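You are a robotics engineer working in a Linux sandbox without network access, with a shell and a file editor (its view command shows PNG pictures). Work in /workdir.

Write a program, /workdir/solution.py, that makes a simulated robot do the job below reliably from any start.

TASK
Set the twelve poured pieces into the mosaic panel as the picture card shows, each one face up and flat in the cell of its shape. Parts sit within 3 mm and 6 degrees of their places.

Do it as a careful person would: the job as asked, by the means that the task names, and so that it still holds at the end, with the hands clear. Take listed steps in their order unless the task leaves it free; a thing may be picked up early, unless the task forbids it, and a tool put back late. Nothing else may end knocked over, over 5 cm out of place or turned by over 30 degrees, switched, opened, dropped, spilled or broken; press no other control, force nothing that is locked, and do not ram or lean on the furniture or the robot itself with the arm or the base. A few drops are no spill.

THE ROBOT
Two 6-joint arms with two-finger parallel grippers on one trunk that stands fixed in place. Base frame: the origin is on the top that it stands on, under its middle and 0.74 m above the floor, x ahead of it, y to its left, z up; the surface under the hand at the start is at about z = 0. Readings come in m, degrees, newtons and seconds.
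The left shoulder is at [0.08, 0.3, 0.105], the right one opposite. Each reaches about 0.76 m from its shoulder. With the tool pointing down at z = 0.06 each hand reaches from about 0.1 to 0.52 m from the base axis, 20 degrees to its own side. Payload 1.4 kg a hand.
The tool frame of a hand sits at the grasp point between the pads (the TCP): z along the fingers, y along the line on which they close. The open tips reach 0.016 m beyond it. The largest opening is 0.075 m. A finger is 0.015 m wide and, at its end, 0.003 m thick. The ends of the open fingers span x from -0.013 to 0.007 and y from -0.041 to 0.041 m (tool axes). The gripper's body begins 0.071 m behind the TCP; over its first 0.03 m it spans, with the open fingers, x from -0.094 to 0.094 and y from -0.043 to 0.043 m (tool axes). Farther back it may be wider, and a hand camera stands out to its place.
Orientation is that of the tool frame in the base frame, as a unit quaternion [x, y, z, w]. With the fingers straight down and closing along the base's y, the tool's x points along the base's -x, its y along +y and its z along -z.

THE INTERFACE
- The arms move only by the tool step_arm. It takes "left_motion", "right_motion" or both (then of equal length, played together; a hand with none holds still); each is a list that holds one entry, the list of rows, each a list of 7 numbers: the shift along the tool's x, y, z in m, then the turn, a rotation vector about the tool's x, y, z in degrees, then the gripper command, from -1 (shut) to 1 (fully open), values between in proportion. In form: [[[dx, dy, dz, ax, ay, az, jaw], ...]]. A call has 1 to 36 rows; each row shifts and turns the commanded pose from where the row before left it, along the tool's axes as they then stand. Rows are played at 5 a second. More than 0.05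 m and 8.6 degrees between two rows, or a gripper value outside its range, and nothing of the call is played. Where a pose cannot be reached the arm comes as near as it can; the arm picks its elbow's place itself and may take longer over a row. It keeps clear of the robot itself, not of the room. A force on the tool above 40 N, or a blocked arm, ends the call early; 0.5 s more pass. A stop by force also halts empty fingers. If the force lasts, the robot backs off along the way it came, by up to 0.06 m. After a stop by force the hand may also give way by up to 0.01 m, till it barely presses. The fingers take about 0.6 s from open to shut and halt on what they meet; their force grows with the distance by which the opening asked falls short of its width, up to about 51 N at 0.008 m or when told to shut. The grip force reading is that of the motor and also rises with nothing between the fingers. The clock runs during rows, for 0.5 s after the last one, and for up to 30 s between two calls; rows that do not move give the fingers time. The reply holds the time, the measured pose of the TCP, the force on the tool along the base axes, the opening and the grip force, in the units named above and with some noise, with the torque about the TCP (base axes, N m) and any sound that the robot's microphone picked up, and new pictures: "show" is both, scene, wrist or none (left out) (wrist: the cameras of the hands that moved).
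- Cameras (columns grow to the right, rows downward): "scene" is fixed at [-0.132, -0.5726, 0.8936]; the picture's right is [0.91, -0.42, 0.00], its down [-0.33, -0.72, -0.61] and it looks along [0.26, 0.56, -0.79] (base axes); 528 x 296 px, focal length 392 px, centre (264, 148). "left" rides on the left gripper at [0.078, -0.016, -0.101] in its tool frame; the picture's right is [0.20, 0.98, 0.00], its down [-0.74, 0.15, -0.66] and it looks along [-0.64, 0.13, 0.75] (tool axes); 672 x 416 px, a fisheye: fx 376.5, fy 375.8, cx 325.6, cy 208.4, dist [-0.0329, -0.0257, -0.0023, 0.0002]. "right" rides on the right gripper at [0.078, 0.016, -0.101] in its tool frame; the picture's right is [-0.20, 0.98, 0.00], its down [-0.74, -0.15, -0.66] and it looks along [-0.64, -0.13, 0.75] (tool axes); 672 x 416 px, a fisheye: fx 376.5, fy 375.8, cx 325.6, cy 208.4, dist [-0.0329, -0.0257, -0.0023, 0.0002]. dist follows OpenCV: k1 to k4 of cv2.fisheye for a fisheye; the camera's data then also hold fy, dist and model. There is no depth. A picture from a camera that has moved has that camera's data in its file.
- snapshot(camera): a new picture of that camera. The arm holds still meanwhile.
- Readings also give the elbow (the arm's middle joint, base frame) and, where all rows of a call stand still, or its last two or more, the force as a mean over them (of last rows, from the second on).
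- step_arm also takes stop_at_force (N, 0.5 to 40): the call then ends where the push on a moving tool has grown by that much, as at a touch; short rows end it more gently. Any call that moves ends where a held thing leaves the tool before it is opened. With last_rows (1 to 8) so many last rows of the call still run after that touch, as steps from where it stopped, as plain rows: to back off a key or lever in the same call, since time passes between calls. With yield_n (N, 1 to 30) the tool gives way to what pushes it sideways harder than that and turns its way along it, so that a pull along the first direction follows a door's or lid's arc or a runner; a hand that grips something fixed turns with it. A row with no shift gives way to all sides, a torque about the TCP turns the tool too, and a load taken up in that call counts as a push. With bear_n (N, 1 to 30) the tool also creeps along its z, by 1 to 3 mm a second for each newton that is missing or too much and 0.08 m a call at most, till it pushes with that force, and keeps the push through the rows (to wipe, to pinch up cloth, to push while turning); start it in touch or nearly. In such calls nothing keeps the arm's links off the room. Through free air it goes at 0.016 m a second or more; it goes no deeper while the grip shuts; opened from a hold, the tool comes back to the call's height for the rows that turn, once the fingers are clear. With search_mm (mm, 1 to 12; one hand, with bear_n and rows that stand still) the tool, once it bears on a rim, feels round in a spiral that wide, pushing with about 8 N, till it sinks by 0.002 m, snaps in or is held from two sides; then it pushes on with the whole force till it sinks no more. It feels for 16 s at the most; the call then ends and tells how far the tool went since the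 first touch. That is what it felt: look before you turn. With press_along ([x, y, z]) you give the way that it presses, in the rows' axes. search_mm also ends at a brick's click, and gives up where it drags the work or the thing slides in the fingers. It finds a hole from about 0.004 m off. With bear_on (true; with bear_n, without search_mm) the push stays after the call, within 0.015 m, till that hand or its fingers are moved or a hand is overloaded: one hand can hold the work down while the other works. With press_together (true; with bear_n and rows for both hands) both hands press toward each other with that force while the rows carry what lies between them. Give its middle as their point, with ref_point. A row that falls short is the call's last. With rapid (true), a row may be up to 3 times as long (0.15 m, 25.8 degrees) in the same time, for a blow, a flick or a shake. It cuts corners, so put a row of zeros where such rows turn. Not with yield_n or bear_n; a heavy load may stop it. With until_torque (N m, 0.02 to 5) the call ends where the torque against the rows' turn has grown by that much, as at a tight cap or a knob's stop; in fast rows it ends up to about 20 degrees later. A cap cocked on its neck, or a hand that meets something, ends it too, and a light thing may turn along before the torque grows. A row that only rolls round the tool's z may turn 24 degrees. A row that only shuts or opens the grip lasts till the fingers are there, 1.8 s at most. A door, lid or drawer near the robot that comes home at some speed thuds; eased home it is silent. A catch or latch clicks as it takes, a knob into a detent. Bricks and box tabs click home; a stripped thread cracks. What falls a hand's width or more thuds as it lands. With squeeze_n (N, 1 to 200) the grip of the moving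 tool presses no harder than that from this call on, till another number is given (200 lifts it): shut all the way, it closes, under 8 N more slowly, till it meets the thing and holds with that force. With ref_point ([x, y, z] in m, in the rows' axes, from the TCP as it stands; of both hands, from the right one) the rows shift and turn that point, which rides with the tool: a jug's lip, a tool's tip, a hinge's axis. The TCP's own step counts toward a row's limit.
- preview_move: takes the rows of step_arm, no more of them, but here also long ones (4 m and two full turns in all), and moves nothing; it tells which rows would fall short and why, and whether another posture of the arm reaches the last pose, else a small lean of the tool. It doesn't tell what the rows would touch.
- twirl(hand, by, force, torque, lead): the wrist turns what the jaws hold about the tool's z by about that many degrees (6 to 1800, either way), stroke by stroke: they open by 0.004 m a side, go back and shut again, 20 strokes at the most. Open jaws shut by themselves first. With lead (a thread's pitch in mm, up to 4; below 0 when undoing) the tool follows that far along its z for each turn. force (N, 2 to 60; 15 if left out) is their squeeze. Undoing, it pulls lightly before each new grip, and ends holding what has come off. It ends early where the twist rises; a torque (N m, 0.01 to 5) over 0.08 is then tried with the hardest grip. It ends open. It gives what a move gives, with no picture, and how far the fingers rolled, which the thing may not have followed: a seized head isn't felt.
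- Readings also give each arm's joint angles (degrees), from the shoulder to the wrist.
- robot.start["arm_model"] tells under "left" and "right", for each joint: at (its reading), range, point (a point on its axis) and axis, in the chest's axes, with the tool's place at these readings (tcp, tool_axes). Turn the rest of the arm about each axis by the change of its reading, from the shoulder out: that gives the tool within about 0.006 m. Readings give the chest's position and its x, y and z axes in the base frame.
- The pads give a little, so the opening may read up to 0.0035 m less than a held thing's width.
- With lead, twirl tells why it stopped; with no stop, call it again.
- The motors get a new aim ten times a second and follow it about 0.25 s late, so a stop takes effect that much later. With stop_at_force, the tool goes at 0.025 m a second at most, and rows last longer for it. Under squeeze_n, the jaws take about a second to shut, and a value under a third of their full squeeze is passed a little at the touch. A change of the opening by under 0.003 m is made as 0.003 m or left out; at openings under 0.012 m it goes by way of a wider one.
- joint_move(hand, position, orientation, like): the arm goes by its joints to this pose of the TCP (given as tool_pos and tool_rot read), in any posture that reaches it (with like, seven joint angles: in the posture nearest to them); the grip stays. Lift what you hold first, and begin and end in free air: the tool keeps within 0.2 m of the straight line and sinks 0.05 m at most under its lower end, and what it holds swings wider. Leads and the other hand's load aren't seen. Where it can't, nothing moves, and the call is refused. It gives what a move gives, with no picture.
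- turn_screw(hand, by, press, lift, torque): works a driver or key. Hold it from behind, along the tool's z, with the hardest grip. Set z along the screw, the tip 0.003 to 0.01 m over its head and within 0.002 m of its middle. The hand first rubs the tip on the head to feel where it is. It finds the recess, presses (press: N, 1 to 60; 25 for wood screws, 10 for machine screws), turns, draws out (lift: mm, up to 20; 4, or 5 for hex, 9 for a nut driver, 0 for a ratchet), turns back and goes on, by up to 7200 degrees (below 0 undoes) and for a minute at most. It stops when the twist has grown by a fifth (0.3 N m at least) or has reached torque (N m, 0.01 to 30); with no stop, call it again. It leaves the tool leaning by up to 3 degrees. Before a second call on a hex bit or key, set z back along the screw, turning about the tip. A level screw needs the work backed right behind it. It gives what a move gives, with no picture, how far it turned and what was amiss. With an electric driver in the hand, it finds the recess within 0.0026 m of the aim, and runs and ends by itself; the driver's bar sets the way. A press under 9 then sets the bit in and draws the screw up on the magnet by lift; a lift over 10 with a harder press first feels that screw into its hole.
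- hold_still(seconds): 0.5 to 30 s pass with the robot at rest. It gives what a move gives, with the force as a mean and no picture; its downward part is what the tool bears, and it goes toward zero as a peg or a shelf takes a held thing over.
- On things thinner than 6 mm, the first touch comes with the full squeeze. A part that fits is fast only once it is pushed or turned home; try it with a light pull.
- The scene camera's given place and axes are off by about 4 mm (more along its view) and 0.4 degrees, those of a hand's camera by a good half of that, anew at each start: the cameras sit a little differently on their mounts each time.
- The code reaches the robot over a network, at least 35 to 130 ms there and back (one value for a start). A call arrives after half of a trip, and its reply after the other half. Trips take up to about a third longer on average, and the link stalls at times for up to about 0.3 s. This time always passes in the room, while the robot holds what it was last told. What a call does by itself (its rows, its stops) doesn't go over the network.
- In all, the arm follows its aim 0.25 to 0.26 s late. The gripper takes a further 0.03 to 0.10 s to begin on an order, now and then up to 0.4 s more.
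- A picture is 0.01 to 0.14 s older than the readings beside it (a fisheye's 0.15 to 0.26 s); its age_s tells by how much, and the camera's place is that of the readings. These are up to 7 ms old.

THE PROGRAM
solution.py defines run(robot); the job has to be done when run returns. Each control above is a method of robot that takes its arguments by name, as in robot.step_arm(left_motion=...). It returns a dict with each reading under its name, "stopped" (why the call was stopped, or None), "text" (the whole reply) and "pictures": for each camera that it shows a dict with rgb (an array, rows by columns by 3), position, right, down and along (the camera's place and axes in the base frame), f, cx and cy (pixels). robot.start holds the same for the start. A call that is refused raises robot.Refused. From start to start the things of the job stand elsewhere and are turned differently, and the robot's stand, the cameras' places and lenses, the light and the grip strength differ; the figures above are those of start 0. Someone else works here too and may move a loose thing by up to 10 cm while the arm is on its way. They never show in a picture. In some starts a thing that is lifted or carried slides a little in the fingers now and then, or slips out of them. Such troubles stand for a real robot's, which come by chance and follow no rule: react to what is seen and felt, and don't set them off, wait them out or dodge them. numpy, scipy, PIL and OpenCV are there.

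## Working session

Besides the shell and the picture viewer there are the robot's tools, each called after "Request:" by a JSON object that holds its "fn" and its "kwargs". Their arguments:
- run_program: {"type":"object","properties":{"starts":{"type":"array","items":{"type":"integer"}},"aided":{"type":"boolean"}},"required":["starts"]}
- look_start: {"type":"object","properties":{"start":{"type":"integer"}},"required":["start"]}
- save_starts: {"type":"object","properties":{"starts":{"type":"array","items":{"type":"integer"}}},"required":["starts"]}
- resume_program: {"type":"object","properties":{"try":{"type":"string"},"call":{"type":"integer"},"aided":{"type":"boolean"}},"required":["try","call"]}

Start 0 reads:
time_s: 0.0
left_tool_pos: [0.3981, 0.2961, 0.1124]
left_tool_rot: [0.001, 1.0, -0.004, -0.008]
left_ft_force: [0.0, -0.7, 0.4]
left_torque: [0.02, 0.02, 0.02]
left_opening: 0.075
left_grip_force: 0.1
left_joint angles: [0.4, 25.5, 0.0, 76.3, 79.1, 89.6, 0.4]
left_elbow: [0.1939, 0.299, 0.3428]
right_tool_pos: [0.3985, -0.296, 0.1193]
right_tool_rot: [-0.001, 1.0, 0.004, -0.016]
right_ft_force: [1.1, -0.8, 0.2]
right_torque: [-0.01, 0.02, -0.02]
right_opening: 0.075
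right_grip_force: 0.1
right_joint angles: [0.4, 26.7, 0.0, 73.2, 81.9, 89.6, 0.3]
right_elbow: [0.1981, -0.299, 0.3411]
chest position: [0.0001, -0.0002, 0.1051]
chest axes: [[1.0, 0.0, 0.0], [0.0, 1.0, 0.0], [0.0, 0.0, 1.0]]
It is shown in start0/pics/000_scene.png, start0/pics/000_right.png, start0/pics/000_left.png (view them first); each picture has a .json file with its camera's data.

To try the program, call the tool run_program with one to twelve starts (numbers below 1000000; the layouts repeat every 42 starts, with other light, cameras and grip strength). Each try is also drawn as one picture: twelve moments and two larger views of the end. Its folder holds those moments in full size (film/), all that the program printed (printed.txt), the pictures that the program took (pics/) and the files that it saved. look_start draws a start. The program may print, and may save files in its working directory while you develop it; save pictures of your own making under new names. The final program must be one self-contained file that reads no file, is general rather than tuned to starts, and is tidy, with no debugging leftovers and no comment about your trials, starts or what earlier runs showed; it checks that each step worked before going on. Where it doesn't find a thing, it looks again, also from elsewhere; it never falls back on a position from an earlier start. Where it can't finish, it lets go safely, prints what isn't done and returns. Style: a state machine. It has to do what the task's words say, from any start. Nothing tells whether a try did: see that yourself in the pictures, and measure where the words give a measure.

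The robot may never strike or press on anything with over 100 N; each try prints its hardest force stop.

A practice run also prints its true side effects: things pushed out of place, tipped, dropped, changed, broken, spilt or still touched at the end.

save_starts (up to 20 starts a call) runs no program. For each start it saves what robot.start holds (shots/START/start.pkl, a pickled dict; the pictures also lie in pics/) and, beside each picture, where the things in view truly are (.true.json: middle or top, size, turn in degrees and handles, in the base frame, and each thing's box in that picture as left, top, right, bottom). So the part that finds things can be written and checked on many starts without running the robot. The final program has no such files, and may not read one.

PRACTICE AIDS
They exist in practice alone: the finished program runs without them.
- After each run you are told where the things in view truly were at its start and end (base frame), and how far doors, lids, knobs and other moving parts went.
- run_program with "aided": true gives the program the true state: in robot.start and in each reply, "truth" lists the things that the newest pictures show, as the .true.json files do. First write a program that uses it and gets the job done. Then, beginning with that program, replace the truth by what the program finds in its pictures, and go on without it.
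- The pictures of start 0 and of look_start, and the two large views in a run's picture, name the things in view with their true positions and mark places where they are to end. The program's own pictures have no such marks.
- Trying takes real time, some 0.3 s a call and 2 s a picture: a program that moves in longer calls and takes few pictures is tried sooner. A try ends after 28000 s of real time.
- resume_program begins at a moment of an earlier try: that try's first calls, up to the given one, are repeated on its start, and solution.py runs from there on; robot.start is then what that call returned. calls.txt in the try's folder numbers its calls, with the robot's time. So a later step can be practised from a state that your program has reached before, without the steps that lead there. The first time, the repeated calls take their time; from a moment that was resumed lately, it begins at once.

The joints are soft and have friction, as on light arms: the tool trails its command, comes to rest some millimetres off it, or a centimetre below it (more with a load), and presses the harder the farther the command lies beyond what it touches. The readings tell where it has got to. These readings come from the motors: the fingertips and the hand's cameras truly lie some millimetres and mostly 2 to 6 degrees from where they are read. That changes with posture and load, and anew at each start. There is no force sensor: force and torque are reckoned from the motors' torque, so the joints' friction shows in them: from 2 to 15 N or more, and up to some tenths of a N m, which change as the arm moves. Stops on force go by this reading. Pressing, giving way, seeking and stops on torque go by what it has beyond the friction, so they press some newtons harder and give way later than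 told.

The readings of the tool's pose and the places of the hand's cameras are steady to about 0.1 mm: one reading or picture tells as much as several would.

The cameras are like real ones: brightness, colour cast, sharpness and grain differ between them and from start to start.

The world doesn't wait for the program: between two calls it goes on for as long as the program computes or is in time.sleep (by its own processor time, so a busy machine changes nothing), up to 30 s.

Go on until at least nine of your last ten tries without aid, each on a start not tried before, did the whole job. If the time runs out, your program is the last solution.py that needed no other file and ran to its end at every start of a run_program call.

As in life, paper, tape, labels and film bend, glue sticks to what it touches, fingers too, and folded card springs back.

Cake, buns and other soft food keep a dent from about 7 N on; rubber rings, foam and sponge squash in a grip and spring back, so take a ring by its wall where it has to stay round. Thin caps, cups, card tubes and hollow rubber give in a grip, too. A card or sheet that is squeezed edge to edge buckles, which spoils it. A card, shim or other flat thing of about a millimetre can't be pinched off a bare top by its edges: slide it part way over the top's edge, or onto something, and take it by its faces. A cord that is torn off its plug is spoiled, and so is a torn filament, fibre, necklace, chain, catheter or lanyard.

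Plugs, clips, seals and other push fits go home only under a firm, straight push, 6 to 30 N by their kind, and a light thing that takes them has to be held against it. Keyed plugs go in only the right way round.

```bash
cd /workdir; ls -laR . | head -50; cat start0/pics/*.json; nproc; free -g; python3 -V; pip list 2>/dev/null | head -60
```

```text
.:
total 16
drwxr-xr-x  4 agent agent 4096 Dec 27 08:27 .
drwxr-xr-x 22 root  root  4096 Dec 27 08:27 ..
drwxr-xr-x  2 agent agent 4096 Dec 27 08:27 pics
drwxr-xr-x  3 agent agent 4096 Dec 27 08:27 start0

./pics:
total 8
drwxr-xr-x 2 agent agent 4096 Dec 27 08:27 .
drwxr-xr-x 4 agent agent 4096 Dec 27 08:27 ..

./start0:
total 12
drwxr-xr-x 3 agent agent 4096 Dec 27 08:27 .
drwxr-xr-x 4 agent agent 4096 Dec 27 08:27 ..
drwxr-xr-x 2 agent agent 4096 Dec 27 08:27 pics

./start0/pics:
total 936
drwxr-xr-x 2 agent agent   4096 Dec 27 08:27 .
drwxr-xr-x 3 agent agent   4096 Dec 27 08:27 ..
-rw-r--r-- 1 agent agent    275 Jan  1  1970 000_left.json
-rw-r--r-- 1 agent agent 333131 Jan  1  1970 000_left.png
-rw-r--r-- 1 agent agent    276 Jan  1  1970 000_right.json
-rw-r--r-- 1 agent agent 317871 Jan  1  1970 000_right.png
-rw-r--r-- 1 agent agent    197 Jan  1  1970 000_scene.json
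-rw-r--r-- 1 agent agent 280555 Jan  1  1970 000_scene.png
{"position": [0.3217, 0.28, 0.2149], "right": [-0.2012, 0.9796, -0.0025], "down": [0.7484, 0.1553, 0.6449], "along": [0.6321, 0.1279, -0.7643], "f": 376.5, "cx": 325.6, "cy": 208.4, "fy": 375.8, "dist": [-0.0329, -0.0257, -0.0023, 0.0002], "model": "fisheye", "age_s": 0.174}{"position": [0.322, -0.2803, 0.2208], "right": [0.2021, 0.9794, 0.0021], "down": [0.7587, -0.1579, 0.6321], "along": [0.6194, -0.1261, -0.7749], "f": 376.5, "cx": 325.6, "cy": 208.4, "fy": 375.8, "dist": [-0.0329, -0.0257, -0.0023, 0.0002], "model": "fisheye", "age_s": 0.18}{"position": [-0.132, -0.5726, 0.8936], "right": [0.9068, -0.4217, 0.0], "down": [-0.3334, -0.717, -0.6122], "along": [0.2581, 0.5551, -0.7907], "f": 391.8, "cx": 264.0, "cy": 148.0, "age_s": 0.04}2
               total        used        free      shared  buff/cache   available
Mem:               3           0           3           0           0           3
Swap:              0           0           0
Python 3.13.15
```

View /workdir/start0/pics/000_scene.png

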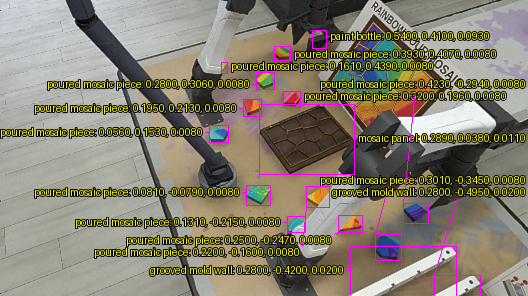

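View /workdir/start0/pics/000_right.png

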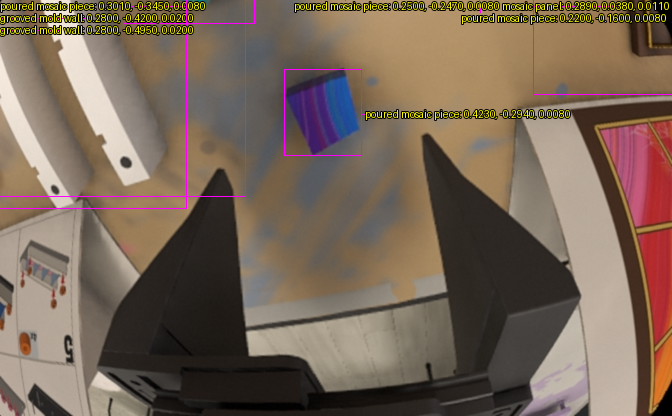

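View /workdir/start0/pics/000_left.png

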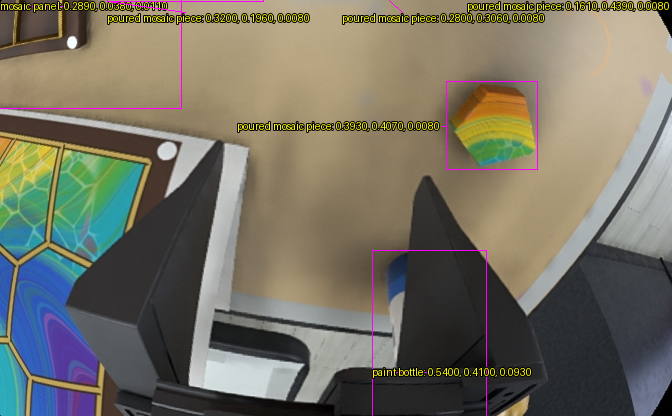

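Request:
{"fn": "save_starts", "kwargs": {"starts": [0,1,2,3,4,5,6,7,8,9,10,11,12,13,14,15,16,17,18,19]}}

```text
shots/0: start.pkl, pics/000_scene.true.json, pics/000_right.true.json, pics/000_left.true.json
shots/1: start.pkl, pics/000_scene.true.json, pics/000_right.true.json, pics/000_left.true.json
shots/2: start.pkl, pics/000_scene.true.json, pics/000_right.true.json, pics/000_left.true.json
shots/3: start.pkl, pics/000_scene.true.json, pics/000_right.true.json, pics/000_left.true.json
shots/4: start.pkl, pics/000_scene.true.json, pics/000_right.true.json, pics/000_left.true.json
shots/5: start.pkl, pics/000_scene.true.json, pics/000_right.true.json, pics/000_left.true.json
shots/6: start.pkl, pics/000_scene.true.json, pics/000_right.true.json, pics/000_left.true.json
shots/7: start.pkl, pics/000_scene.true.json, pics/000_right.true.json, pics/000_left.true.json
shots/8: start.pkl, pics/000_scene.true.json, pics/000_right.true.json, pics/000_left.true.json
shots/9: start.pkl, pics/000_scene.true.json, pics/000_right.true.json, pics/000_left.true.json
shots/10: start.pkl, pics/000_scene.true.json, pics/000_right.true.json, pics/000_left.true.json
shots/11: start.pkl, pics/000_scene.true.json, pics/000_right.true.json, pics/000_left.true.json
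shots/12: start.pkl, pics/000_scene.true.json, pics/000_right.true.json, pics/000_left.true.json
shots/13: start.pkl, pics/000_scene.true.json, pics/000_right.true.json, pics/000_left.true.json
shots/14: start.pkl, pics/000_scene.true.json, pics/000_right.true.json, pics/000_left.true.json
shots/15: start.pkl, pics/000_scene.true.json, pics/000_right.true.json, pics/000_left.true.json
shots/16: start.pkl, pics/000_scene.true.json, pics/000_right.true.json, pics/000_left.true.json
shots/17: start.pkl, pics/000_scene.true.json, pics/000_right.true.json, pics/000_left.true.json
shots/18: start.pkl, pics/000_scene.true.json, pics/000_right.true.json, pics/000_left.true.json
shots/19: start.pkl, pics/000_scene.true.json, pics/000_right.true.json, pics/000_left.true.json
```

```bash
cd /workdir; python3 -c "
import cv2, numpy, scipy, PIL
print(cv2.__version__, numpy.__version__, scipy.__version__, PIL.__version__)
try:
    import matplotlib; print('mpl', matplotlib.__version__)
except Exception as e: print(e)
try:
    import torch; print('torch')
except Exception as e: print(e)
try:
    import sklearn; print('sk')
except Exception as e: print(e)
"; which gcc g++ cc; ls -R shots | head -40
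```

```text
4.12.0 2.3.5 1.16.1 12.3.0
No module named 'matplotlib'
No module named 'torch'
No module named 'sklearn'
shots:
0
1
10
11
12
13
14
15
16
17
18
19
2
3
4
5
6
7
8
9

shots/0:
pics
start.pkl

shots/0/pics:
000_left.json
000_left.png
000_left.true.json
000_right.json
000_right.png
000_right.true.json
000_scene.json
000_scene.png
000_scene.true.json

shots/1:
pics
start.pkl
which: no gcc in (/usr/local/sbin:/usr/local/bin:/usr/sbin:/usr/bin:/sbin:/bin)
which: no g++ in (/usr/local/sbin:/usr/local/bin:/usr/sbin:/usr/bin:/sbin:/bin)
which: no cc in (/usr/local/sbin:/usr/local/bin:/usr/sbin:/usr/bin:/sbin:/bin)
```

```bash
cd /workdir; python3 -c "
import json,pickle
for n in ['scene','left','right']:
    t=json.load(open(f'shots/0/pics/000_{n}.true.json'))
    print(n)
    if isinstance(t,list):
        for x in t: print('  ',x)
    else: print(t)
s=pickle.load(open('shots/0/start.pkl','rb'))
for k,v in s.items():
    if k=='pictures':
        for c,p in v.items(): print(c,{a:(b if a!='rgb' else b.shape) for a,b in p.items()})
    else: print(k,':',v)
"
python3 -c "
import cv2,numpy as np
im=cv2.imread('/workdir/shots/0/pics/000_scene.png')
cv2.imwrite('/tmp/a.png',cv2.resize(im,None,fx=3,fy=3,interpolation=cv2.INTER_CUBIC))
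ims=[cv2.imread(f'/workdir/shots/{i}/pics/000_scene.png') for i in range(1,13)]
cv2.imwrite('/tmp/b.png',np.vstack([np.hstack(ims[i:i+3]) for i in range(0,12,3)]))
"
```

```text
scene
{'time_s': 0.0, 'things': [{'name': 'mosaic panel', 'centre': [0.289, 0.038, 0.011], 'size': [0.224, 0.174, 0.021], 'yaw': -175.0, 'tilt': 0, 'foot_top_z': [0.0, 0.021], 'box': [259, 104, 354, 174]}, {'name': 'poured mosaic piece', 'centre': [0.081, -0.079, 0.008], 'size': [0.046, 0.048, 0.016], 'yaw': 34.0, 'tilt': 0, 'foot_top_z': [0.0, 0.016], 'box': [246, 185, 270, 205]}, {'name': 'poured mosaic piece', 'centre': [0.161, 0.439, 0.008], 'size': [0.056, 0.056, 0.016], 'yaw': 46.0, 'tilt': 0, 'foot_top_z': [0.0, 0.016], 'box': [221, 62, 227, 73]}, {'name': 'poured mosaic piece', 'centre': [0.25, -0.247, 0.008], 'size': [0.06, 0.04, 0.016], 'yaw': -15.0, 'tilt': 0, 'foot_top_z': [0.0, 0.016], 'box': [338, 215, 362, 232]}, {'name': 'poured mosaic piece', 'centre': [0.32, 0.196, 0.008], 'size': [0.053, 0.056, 0.016], 'yaw': 156.0, 'tilt': 0, 'foot_top_z': [0.0, 0.016], 'box': [283, 91, 300, 107]}, {'name': 'poured mosaic piece', 'centre': [0.301, -0.345, 0.008], 'size': [0.051, 0.058, 0.016], 'yaw': 134.0, 'tilt': 0, 'foot_top_z': [0.0, 0.016], 'box': [375, 234, 401, 260]}, {'name': 'poured mosaic piece', 'centre': [0.056, 0.153, 0.008], 'size': [0.052, 0.055, 0.016], 'yaw': 133.0, 'tilt': 0, 'foot_top_z': [0.0, 0.016], 'box': [209, 125, 228, 142]}, {'name': 'poured mosaic piece', 'centre': [0.393, 0.407, 0.008], 'size': [0.059, 0.052, 0.016], 'yaw': -129.0, 'tilt': 0, 'foot_top_z': [0.0, 0.016], 'box': [274, 46, 290, 60]}, {'name': 'poured mosaic piece', 'centre': [0.195, 0.213, 0.008], 'size': [0.049, 0.056, 0.016], 'yaw': 170.0, 'tilt': 0, 'foot_top_z': [0.0, 0.016], 'box': [243, 99, 261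, 116]}, {'name': 'poured mosaic piece', 'centre': [0.423, -0.294, 0.008], 'size': [0.038, 0.045, 0.016], 'yaw': 97.0, 'tilt': 0, 'foot_top_z': [0.0, 0.016], 'box': [403, 203, 428, 223]}, {'name': 'poured mosaic piece', 'centre': [0.131, -0.215, 0.008], 'size': [0.054, 0.048, 0.016], 'yaw': -58.0, 'tilt': 0, 'foot_top_z': [0.0, 0.016], 'box': [287, 216, 305, 232]}, {'name': 'poured mosaic piece', 'centre': [0.28, 0.306, 0.008], 'size': [0.057, 0.055, 0.016], 'yaw': 102.0, 'tilt': 0, 'foot_top_z': [0.0, 0.016], 'box': [256, 72, 274, 89]}, {'name': 'poured mosaic piece', 'centre': [0.22, -0.16, 0.008], 'size': [0.057, 0.041, 0.016], 'yaw': 10.0, 'tilt': 0, 'foot_top_z': [0.0, 0.016], 'box': [306, 186, 329, 207]}, {'name': 'paint bottle', 'centre': [0.54, 0.41, 0.093], 'size': [0.054, 0.054, 0.186], 'yaw': -100.0, 'tilt': 0, 'foot_top_z': [0.0, 0.186], 'box': [312, 30, 326, 48]}, {'name': 'grooved mold wall', 'centre': [0.28, -0.42, 0.02], 'size': [0.28, 0.022, 0.04], 'yaw': -180.0, 'tilt': 0, 'foot_top_z': [0.0, 0.04], 'box': [350, 246, 456, 296]}, {'name': 'grooved mold wall', 'centre': [0.28, -0.495, 0.02], 'size': [0.28, 0.022, 0.04], 'yaw': -180.0, 'tilt': 0, 'foot_top_z': [0.0, 0.04], 'box': [434, 275, 480, 296]}]}
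left
{'time_s': 0.0, 'things': [{'name': 'mosaic panel', 'centre': [0.289, 0.038, 0.011], 'size': [0.224, 0.174, 0.021], 'yaw': -175.0, 'tilt': 0, 'foot_top_z': [0.0, 0.021], 'box': [-53, -159, 181, 108]}, {'name': 'poured mosaic piece', 'centre': [0.081, -0.079, 0.008], 'size': [0.046, 0.048, 0.016], 'yaw': 34.0, 'tilt': 0, 'foot_top_z': [0.0, 0.016]}, {'name': 'poured mosaic piece', 'centre': [0.161, 0.439, 0.008], 'size': [0.056, 0.056, 0.016], 'yaw': 46.0, 'tilt': 0, 'foot_top_z': [0.0, 0.016], 'box': [580, -110, 632, -65]}, {'name': 'poured mosaic piece', 'centre': [0.25, -0.247, 0.008], 'size': [0.06, 0.04, 0.016], 'yaw': -15.0, 'tilt': 0, 'foot_top_z': [0.0, 0.016]}, {'name': 'poured mosaic piece', 'centre': [0.32, 0.196, 0.008], 'size': [0.053, 0.056, 0.016], 'yaw': 156.0, 'tilt': 0, 'foot_top_z': [0.0, 0.016], 'box': [107, -132, 263, 1]}, {'name': 'poured mosaic piece', 'centre': [0.301, -0.345, 0.008], 'size': [0.051, 0.058, 0.016], 'yaw': 134.0, 'tilt': 0, 'foot_top_z': [0.0, 0.016]}, {'name': 'poured mosaic piece', 'centre': [0.056, 0.153, 0.008], 'size': [0.052, 0.055, 0.016], 'yaw': 133.0, 'tilt': 0, 'foot_top_z': [0.0, 0.016]}, {'name': 'poured mosaic piece', 'centre': [0.393, 0.407, 0.008], 'size': [0.059, 0.052, 0.016], 'yaw': -129.0, 'tilt': 0, 'foot_top_z': [0.0, 0.016], 'box': [446, 81, 537, 169]}, {'name': 'poured mosaic piece', 'centre': [0.195, 0.213, 0.008], 'size': [0.049, 0.056, 0.016], 'yaw': 170.0, 'tilt': 0, 'foot_top_z': [0.0, 0.016]}, {'name': 'poured mosaic piece', 'centre': [0.423, -0.294, 0.008], 'size': [0.038, 0.045, 0.016], 'yaw': 97.0, 'tilt': 0, 'foot_top_z': [0.0, 0.016]}, {'name': 'poured mosaic piece', 'centre': [0.131, -0.215, 0.008], 'size': [0.054, 0.048, 0.016], 'yaw': -58.0, 'tilt': 0, 'foot_top_z': [0.0, 0.016]}, {'name': 'poured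 mosaic piece', 'centre': [0.28, 0.306, 0.008], 'size': [0.057, 0.055, 0.016], 'yaw': 102.0, 'tilt': 0, 'foot_top_z': [0.0, 0.016], 'box': [342, -142, 463, -42]}, {'name': 'poured mosaic piece', 'centre': [0.22, -0.16, 0.008], 'size': [0.057, 0.041, 0.016], 'yaw': 10.0, 'tilt': 0, 'foot_top_z': [0.0, 0.016]}, {'name': 'paint bottle', 'centre': [0.54, 0.41, 0.093], 'size': [0.054, 0.054, 0.186], 'yaw': -100.0, 'tilt': 0, 'foot_top_z': [0.0, 0.186], 'box': [372, 250, 486, 490]}, {'name': 'grooved mold wall', 'centre': [0.28, -0.42, 0.02], 'size': [0.28, 0.022, 0.04], 'yaw': -180.0, 'tilt': 0, 'foot_top_z': [0.0, 0.04]}, {'name': 'grooved mold wall', 'centre': [0.28, -0.495, 0.02], 'size': [0.28, 0.022, 0.04], 'yaw': -180.0, 'tilt': 0, 'foot_top_z': [0.0, 0.04]}]}
right
{'time_s': 0.0, 'things': [{'name': 'mosaic panel', 'centre': [0.289, 0.038, 0.011], 'size': [0.224, 0.174, 0.021], 'yaw': -175.0, 'tilt': 0, 'foot_top_z': [0.0, 0.021], 'box': [533, -135, 702, 94]}, {'name': 'poured mosaic piece', 'centre': [0.081, -0.079, 0.008], 'size': [0.046, 0.048, 0.016], 'yaw': 34.0, 'tilt': 0, 'foot_top_z': [0.0, 0.016]}, {'name': 'poured mosaic piece', 'centre': [0.161, 0.439, 0.008], 'size': [0.056, 0.056, 0.016], 'yaw': 46.0, 'tilt': 0, 'foot_top_z': [0.0, 0.016]}, {'name': 'poured mosaic piece', 'centre': [0.25, -0.247, 0.008], 'size': [0.06, 0.04, 0.016], 'yaw': -15.0, 'tilt': 0, 'foot_top_z': [0.0, 0.016], 'box': [294, -179, 397, -116]}, {'name': 'poured mosaic piece', 'centre': [0.32, 0.196, 0.008], 'size': [0.053, 0.056, 0.016], 'yaw': 156.0, 'tilt': 0, 'foot_top_z': [0.0, 0.016]}, {'name': 'poured mosaic piece', 'centre': [0.301, -0.345, 0.008], 'size': [0.051, 0.058, 0.016], 'yaw': 134.0, 'tilt': 0, 'foot_top_z': [0.0, 0.016], 'box': [123, -102, 254, 23]}, {'name': 'poured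 mosaic piece', 'centre': [0.056, 0.153, 0.008], 'size': [0.052, 0.055, 0.016], 'yaw': 133.0, 'tilt': 0, 'foot_top_z': [0.0, 0.016]}, {'name': 'poured mosaic piece', 'centre': [0.393, 0.407, 0.008], 'size': [0.059, 0.052, 0.016], 'yaw': -129.0, 'tilt': 0, 'foot_top_z': [0.0, 0.016]}, {'name': 'poured mosaic piece', 'centre': [0.195, 0.213, 0.008], 'size': [0.049, 0.056, 0.016], 'yaw': 170.0, 'tilt': 0, 'foot_top_z': [0.0, 0.016]}, {'name': 'poured mosaic piece', 'centre': [0.423, -0.294, 0.008], 'size': [0.038, 0.045, 0.016], 'yaw': 97.0, 'tilt': 0, 'foot_top_z': [0.0, 0.016], 'box': [284, 69, 361, 155]}, {'name': 'poured mosaic piece', 'centre': [0.131, -0.215, 0.008], 'size': [0.054, 0.048, 0.016], 'yaw': -58.0, 'tilt': 0, 'foot_top_z': [0.0, 0.016]}, {'name': 'poured mosaic piece', 'centre': [0.28, 0.306, 0.008], 'size': [0.057, 0.055, 0.016], 'yaw': 102.0, 'tilt': 0, 'foot_top_z': [0.0, 0.016]}, {'name': 'poured mosaic piece', 'centre': [0.22, -0.16, 0.008], 'size': [0.057, 0.041, 0.016], 'yaw': 10.0, 'tilt': 0, 'foot_top_z': [0.0, 0.016], 'box': [461, -162, 500, -143]}, {'name': 'paint bottle', 'centre': [0.54, 0.41, 0.093], 'size': [0.054, 0.054, 0.186], 'yaw': -100.0, 'tilt': 0, 'foot_top_z': [0.0, 0.186]}, {'name': 'grooved mold wall', 'centre': [0.28, -0.42, 0.02], 'size': [0.28, 0.022, 0.04], 'yaw': -180.0, 'tilt': 0, 'foot_top_z': [0.0, 0.04], 'box': [-63, -173, 245, 196]}, {'name': 'grooved mold wall', 'centre': [0.28, -0.495, 0.02], 'size': [0.28, 0.022, 0.04], 'yaw': -180.0, 'tilt': 0, 'foot_top_z': [0.0, 0.04], 'box': [-63, -144, 186, 208]}]}
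stopped : None
text : time_s: 0.0
left_tool_pos: [0.3981, 0.2961, 0.1124]
left_tool_rot: [0.001, 1.0, -0.004, -0.008]
left_ft_force: [0.0, -0.7, 0.4]
left_torque: [0.02, 0.02, 0.02]
left_opening: 0.075
left_grip_force: 0.1
left_joint angles: [0.4, 25.5, 0.0, 76.3, 79.1, 89.6, 0.4]
left_elbow: [0.1939, 0.299, 0.3428]
right_tool_pos: [0.3985, -0.296, 0.1193]
right_tool_rot: [-0.001, 1.0, 0.004, -0.016]
right_ft_force: [1.1, -0.8, 0.2]
right_torque: [-0.01, 0.02, -0.02]
right_opening: 0.075
right_grip_force: 0.1
right_joint angles: [0.4, 26.7, 0.0, 73.2, 81.9, 89.6, 0.3]
right_elbow: [0.1981, -0.299, 0.3411]
chest position: [0.0001, -0.0002, 0.1051]
chest axes: [[1.0, 0.0, 0.0], [0.0, 1.0, 0.0], [0.0, 0.0, 1.0]]
time_s : 0.0
left_tool_pos : [0.3981, 0.2961, 0.1124]
left_tool_rot : [0.001, 1.0, -0.004, -0.008]
left_ft_force : [0.0, -0.7, 0.4]
left_torque : [0.02, 0.02, 0.02]
left_opening : 0.075
left_grip_force : 0.1
left_joint angles : [0.4, 25.5, 0.0, 76.3, 79.1, 89.6, 0.4]
left_elbow : [0.1939, 0.299, 0.3428]
right_tool_pos : [0.3985, -0.296, 0.1193]
right_tool_rot : [-0.001, 1.0, 0.004, -0.016]
right_ft_force : [1.1, -0.8, 0.2]
right_torque : [-0.01, 0.02, -0.02]
right_opening : 0.075
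right_grip_force : 0.1
right_joint angles : [0.4, 26.7, 0.0, 73.2, 81.9, 89.6, 0.3]
right_elbow : [0.1981, -0.299, 0.3411]
chest position : [0.0001, -0.0002, 0.1051]
chest axes : [[1.0, 0.0, 0.0], [0.0, 1.0, 0.0], [0.0, 0.0, 1.0]]
scene {'position': array([-0.132 , -0.5726,  0.8936]), 'right': array([ 0.9068, -0.4217,  0.    ]), 'down': array([-0.3334, -0.717 , -0.6122]), 'along': array([ 0.2581,  0.5551, -0.7907]), 'f': 391.8, 'cx': 264.0, 'cy': 148.0, 'age_s': 0.04, 'rgb': (296, 528, 3)}
right {'position': array([ 0.322 , -0.2803,  0.2208]), 'right': array([0.2021, 0.9794, 0.0021]), 'down': array([ 0.7587, -0.1579,  0.6321]), 'along': array([ 0.6194, -0.1261, -0.7749]), 'f': 376.5, 'cx': 325.6, 'cy': 208.4, 'fy': 375.8, 'dist': array([-0.0329, -0.0257, -0.0023,  0.0002]), 'model': 'fisheye', 'age_s': 0.18, 'rgb': (416, 672, 3)}
left {'position': array([0.3217, 0.28  , 0.2149]), 'right': array([-0.2012,  0.9796, -0.0025]), 'down': array([0.7484, 0.1553, 0.6449]), 'along': array([ 0.6321,  0.1279, -0.7643]), 'f': 376.5, 'cx': 325.6, 'cy': 208.4, 'fy': 375.8, 'dist': array([-0.0329, -0.0257, -0.0023,  0.0002]), 'model': 'fisheye', 'age_s': 0.174, 'rgb': (416, 672, 3)}
arm_model : {'left': {'at': [0.43, 25.52, 0.0, 76.27, 79.09, 89.62, 0.37], 'range': [[-148.0, 173.0], [-88.0, 118.0], [0.0, 0.0], [2.0, 175.0], [-88.0, 88.0], [2.0, 178.0], [-118.0, 118.0]], 'point': [[0.06, 0.3, -0.0409], [0.08, 0.2998, 0.0], [0.08, 0.2998, 0.0], [0.1937, 0.299, 0.2383], [0.4458, 0.2971, 0.2469], [0.4842, 0.2968, 0.1723], [0.4441, 0.2969, 0.1376]], 'axis': [[0.0, 0.0, -1.0], [0.0076, 1.0, 0.0], [0.0, 0.0, 0.0], [0.0076, 1.0, 0.0], [0.0076, 1.0, 0.0], [0.9999, -0.0076, -0.0155], [0.0155, 0.0066, 0.9999]], 'slides': [False, False, False, False, False, False, False], 'tcp': [0.3981, 0.296, 0.0073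], 'tool_axes': [[-0.9999, 0.001, 0.0155], [0.0009, 1.0, -0.0066], [-0.0155, -0.0066, -0.9999]]}, 'right': {'at': [0.4, 26.67, 0.0, 73.21, 81.94, 89.56, 0.29], 'range': [[-148.0, 173.0], [-88.0, 118.0], [0.0, 0.0], [2.0, 175.0], [-88.0, 88.0], [2.0, 178.0], [-118.0, 118.0]], 'point': [[0.06, -0.3, -0.0409], [0.08, -0.2998, 0.0], [0.08, -0.2998, 0.0], [0.1985, -0.299, 0.236], [0.4501, -0.2972, 0.253], [0.4873, -0.297, 0.1778], [0.4467, -0.297, 0.1438]], 'axis': [[0.0, 0.0, 1.0], [-0.007, 1.0, 0.0], [0.0, 0.0, 0.0], [-0.007, 1.0, 0.0], [-0.007, 1.0, 0.0], [-0.9995, -0.007, 0.0319], [-0.0319, 0.0074, -0.9995]], 'slides': [False, False, False, False, False, False, False], 'tcp': [0.3985, -0.2961, 0.0143], 'tool_axes': [[-0.9995, -0.0019, 0.0319], [-0.0017, 1.0, 0.0075], [-0.0319, 0.0074, -0.9995]]}}
```

View /tmp/a.png

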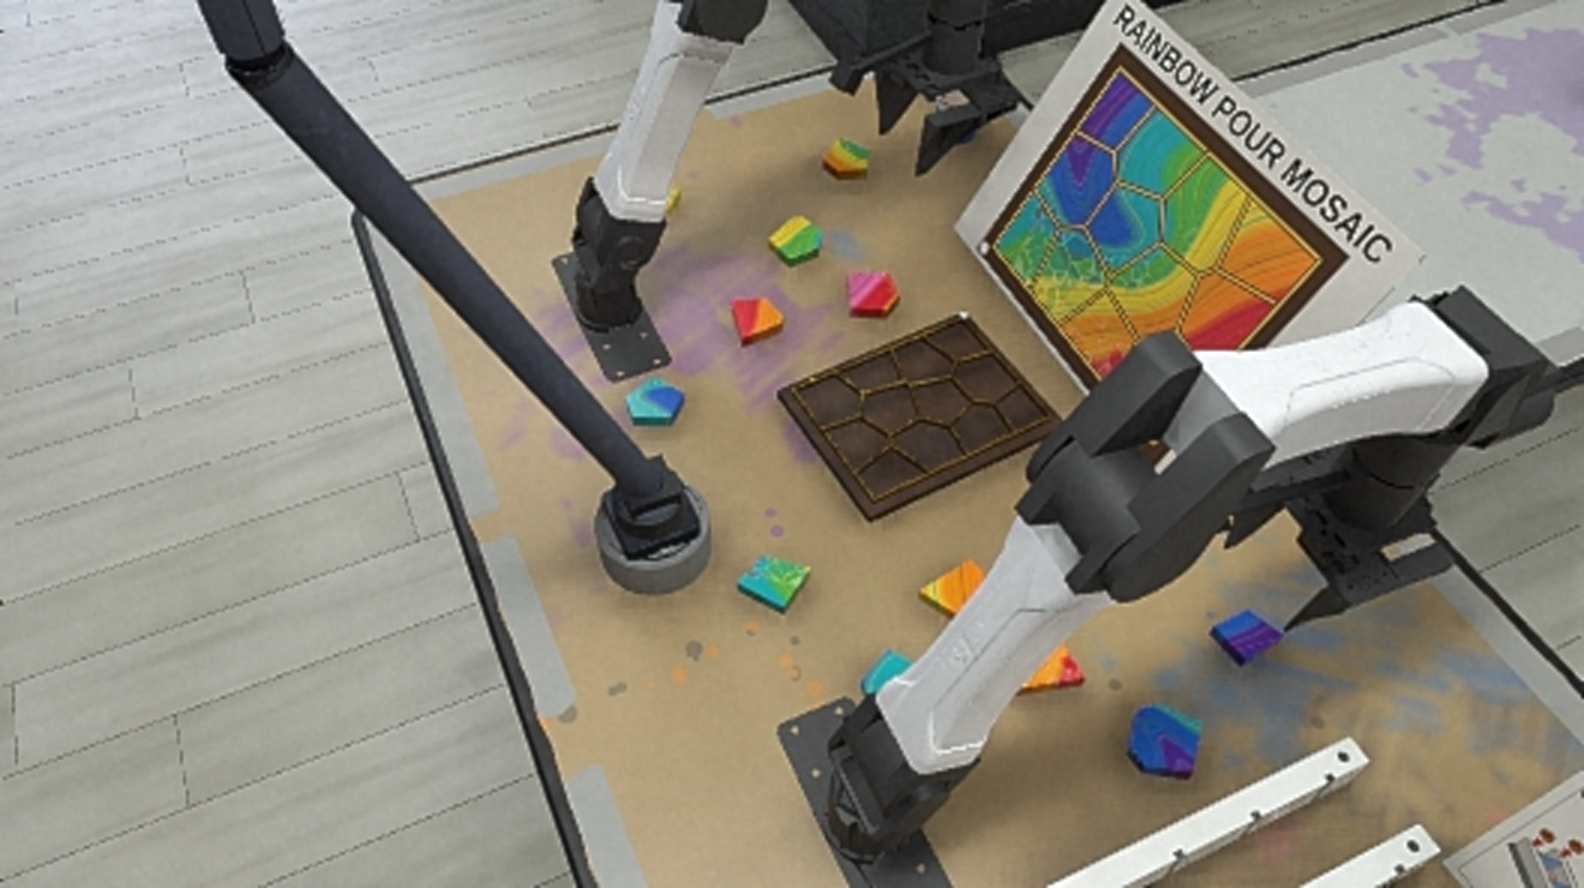

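View /tmp/b.png

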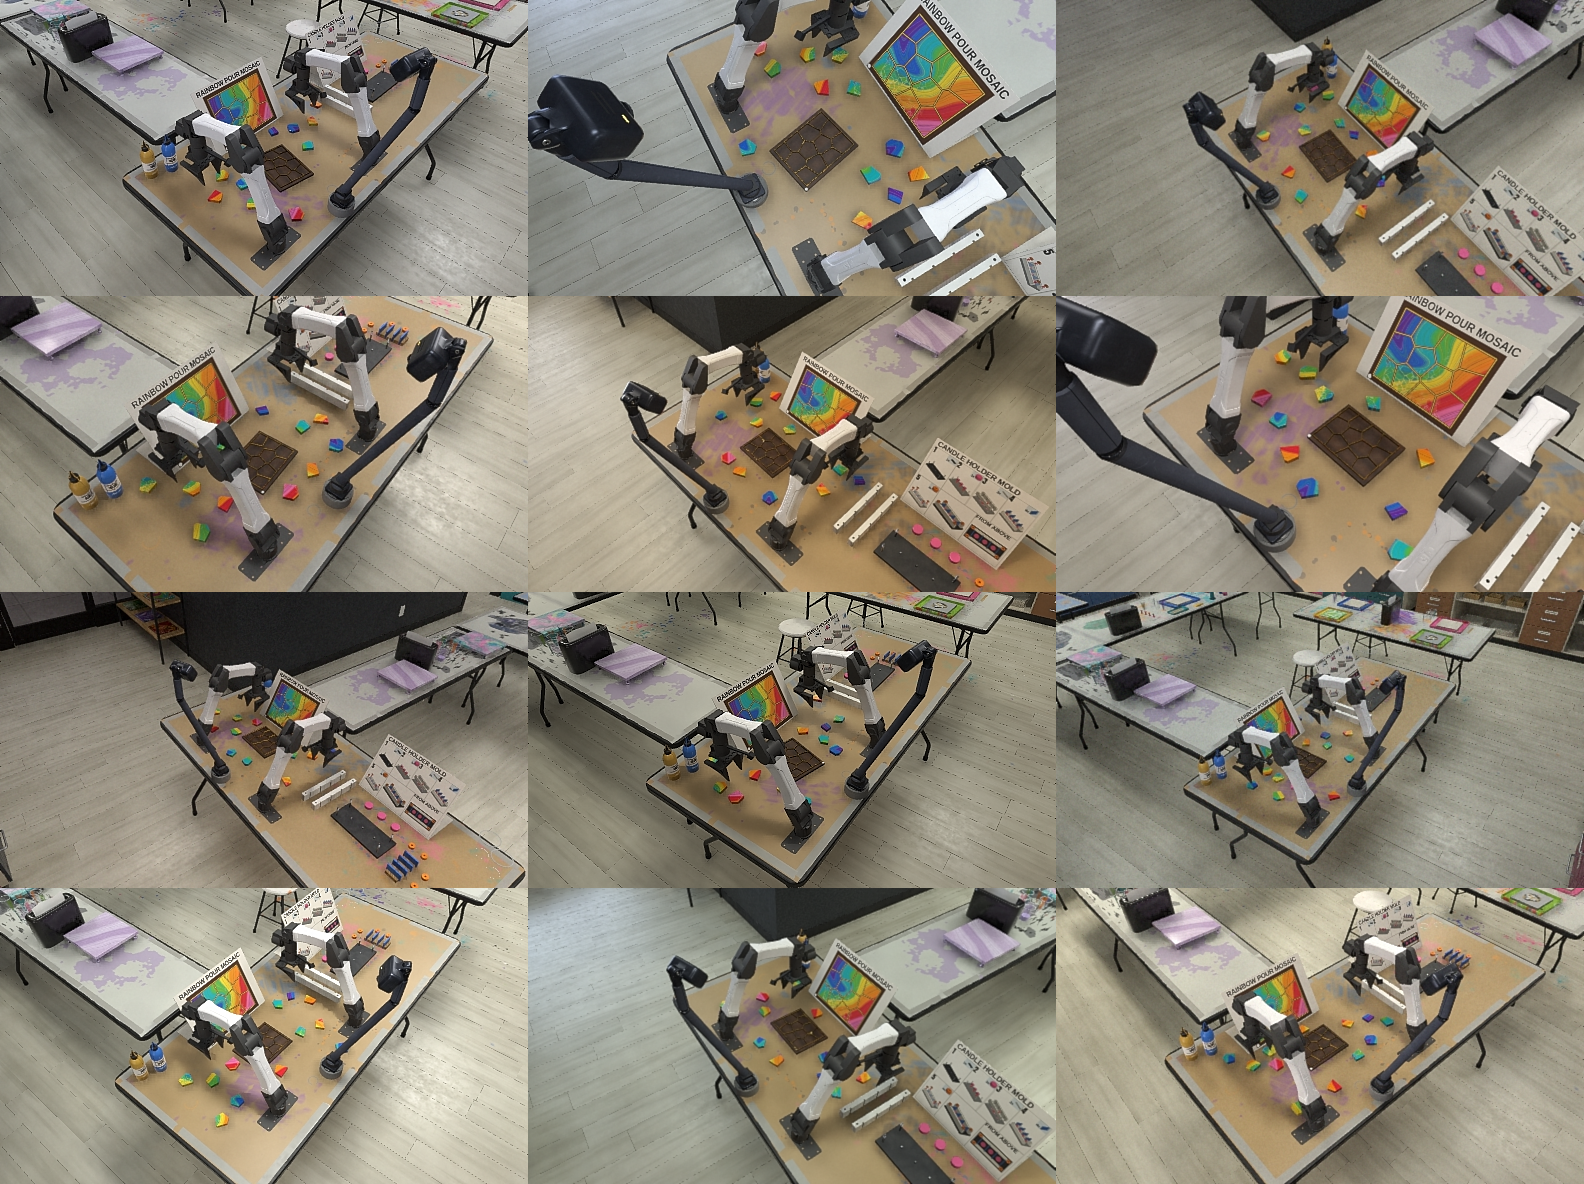

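Request:
{"fn": "save_starts", "kwargs": {"starts": [20,21,22,23,24,25,26,27,28,29,30,31,32,33,34,35,36,37,38,39]}}

```text
shots/20: start.pkl, pics/000_scene.true.json, pics/000_right.true.json, pics/000_left.true.json
shots/21: start.pkl, pics/000_scene.true.json, pics/000_right.true.json, pics/000_left.true.json
shots/22: start.pkl, pics/000_scene.true.json, pics/000_right.true.json, pics/000_left.true.json
shots/23: start.pkl, pics/000_scene.true.json, pics/000_right.true.json, pics/000_left.true.json
shots/24: start.pkl, pics/000_scene.true.json, pics/000_right.true.json, pics/000_left.true.json
shots/25: start.pkl, pics/000_scene.true.json, pics/000_right.true.json, pics/000_left.true.json
shots/26: start.pkl, pics/000_scene.true.json, pics/000_right.true.json, pics/000_left.true.json
shots/27: start.pkl, pics/000_scene.true.json, pics/000_right.true.json, pics/000_left.true.json
shots/28: start.pkl, pics/000_scene.true.json, pics/000_right.true.json, pics/000_left.true.json
shots/29: start.pkl, pics/000_scene.true.json, pics/000_right.true.json, pics/000_left.true.json
shots/30: start.pkl, pics/000_scene.true.json, pics/000_right.true.json, pics/000_left.true.json
shots/31: start.pkl, pics/000_scene.true.json, pics/000_right.true.json, pics/000_left.true.json
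shots/32: start.pkl, pics/000_scene.true.json, pics/000_right.true.json, pics/000_left.true.json
shots/33: start.pkl, pics/000_scene.true.json, pics/000_right.true.json, pics/000_left.true.json
shots/34: start.pkl, pics/000_scene.true.json, pics/000_right.true.json, pics/000_left.true.json
shots/35: start.pkl, pics/000_scene.true.json, pics/000_right.true.json, pics/000_left.true.json
shots/36: start.pkl, pics/000_scene.true.json, pics/000_right.true.json, pics/000_left.true.json
shots/37: start.pkl, pics/000_scene.true.json, pics/000_right.true.json, pics/000_left.true.json
shots/38: start.pkl, pics/000_scene.true.json, pics/000_right.true.json, pics/000_left.true.json
shots/39: start.pkl, pics/000_scene.true.json, pics/000_right.true.json, pics/000_left.true.json
```

Request:
{"fn": "save_starts", "kwargs": {"starts": [40,41,42,43,84]}}

```text
shots/40: start.pkl, pics/000_scene.true.json, pics/000_right.true.json, pics/000_left.true.json
shots/41: start.pkl, pics/000_scene.true.json, pics/000_right.true.json, pics/000_left.true.json
shots/42: start.pkl, pics/000_scene.true.json, pics/000_right.true.json, pics/000_left.true.json
shots/43: start.pkl, pics/000_scene.true.json, pics/000_right.true.json, pics/000_left.true.json
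shots/84: start.pkl, pics/000_scene.true.json, pics/000_right.true.json, pics/000_left.true.json
```

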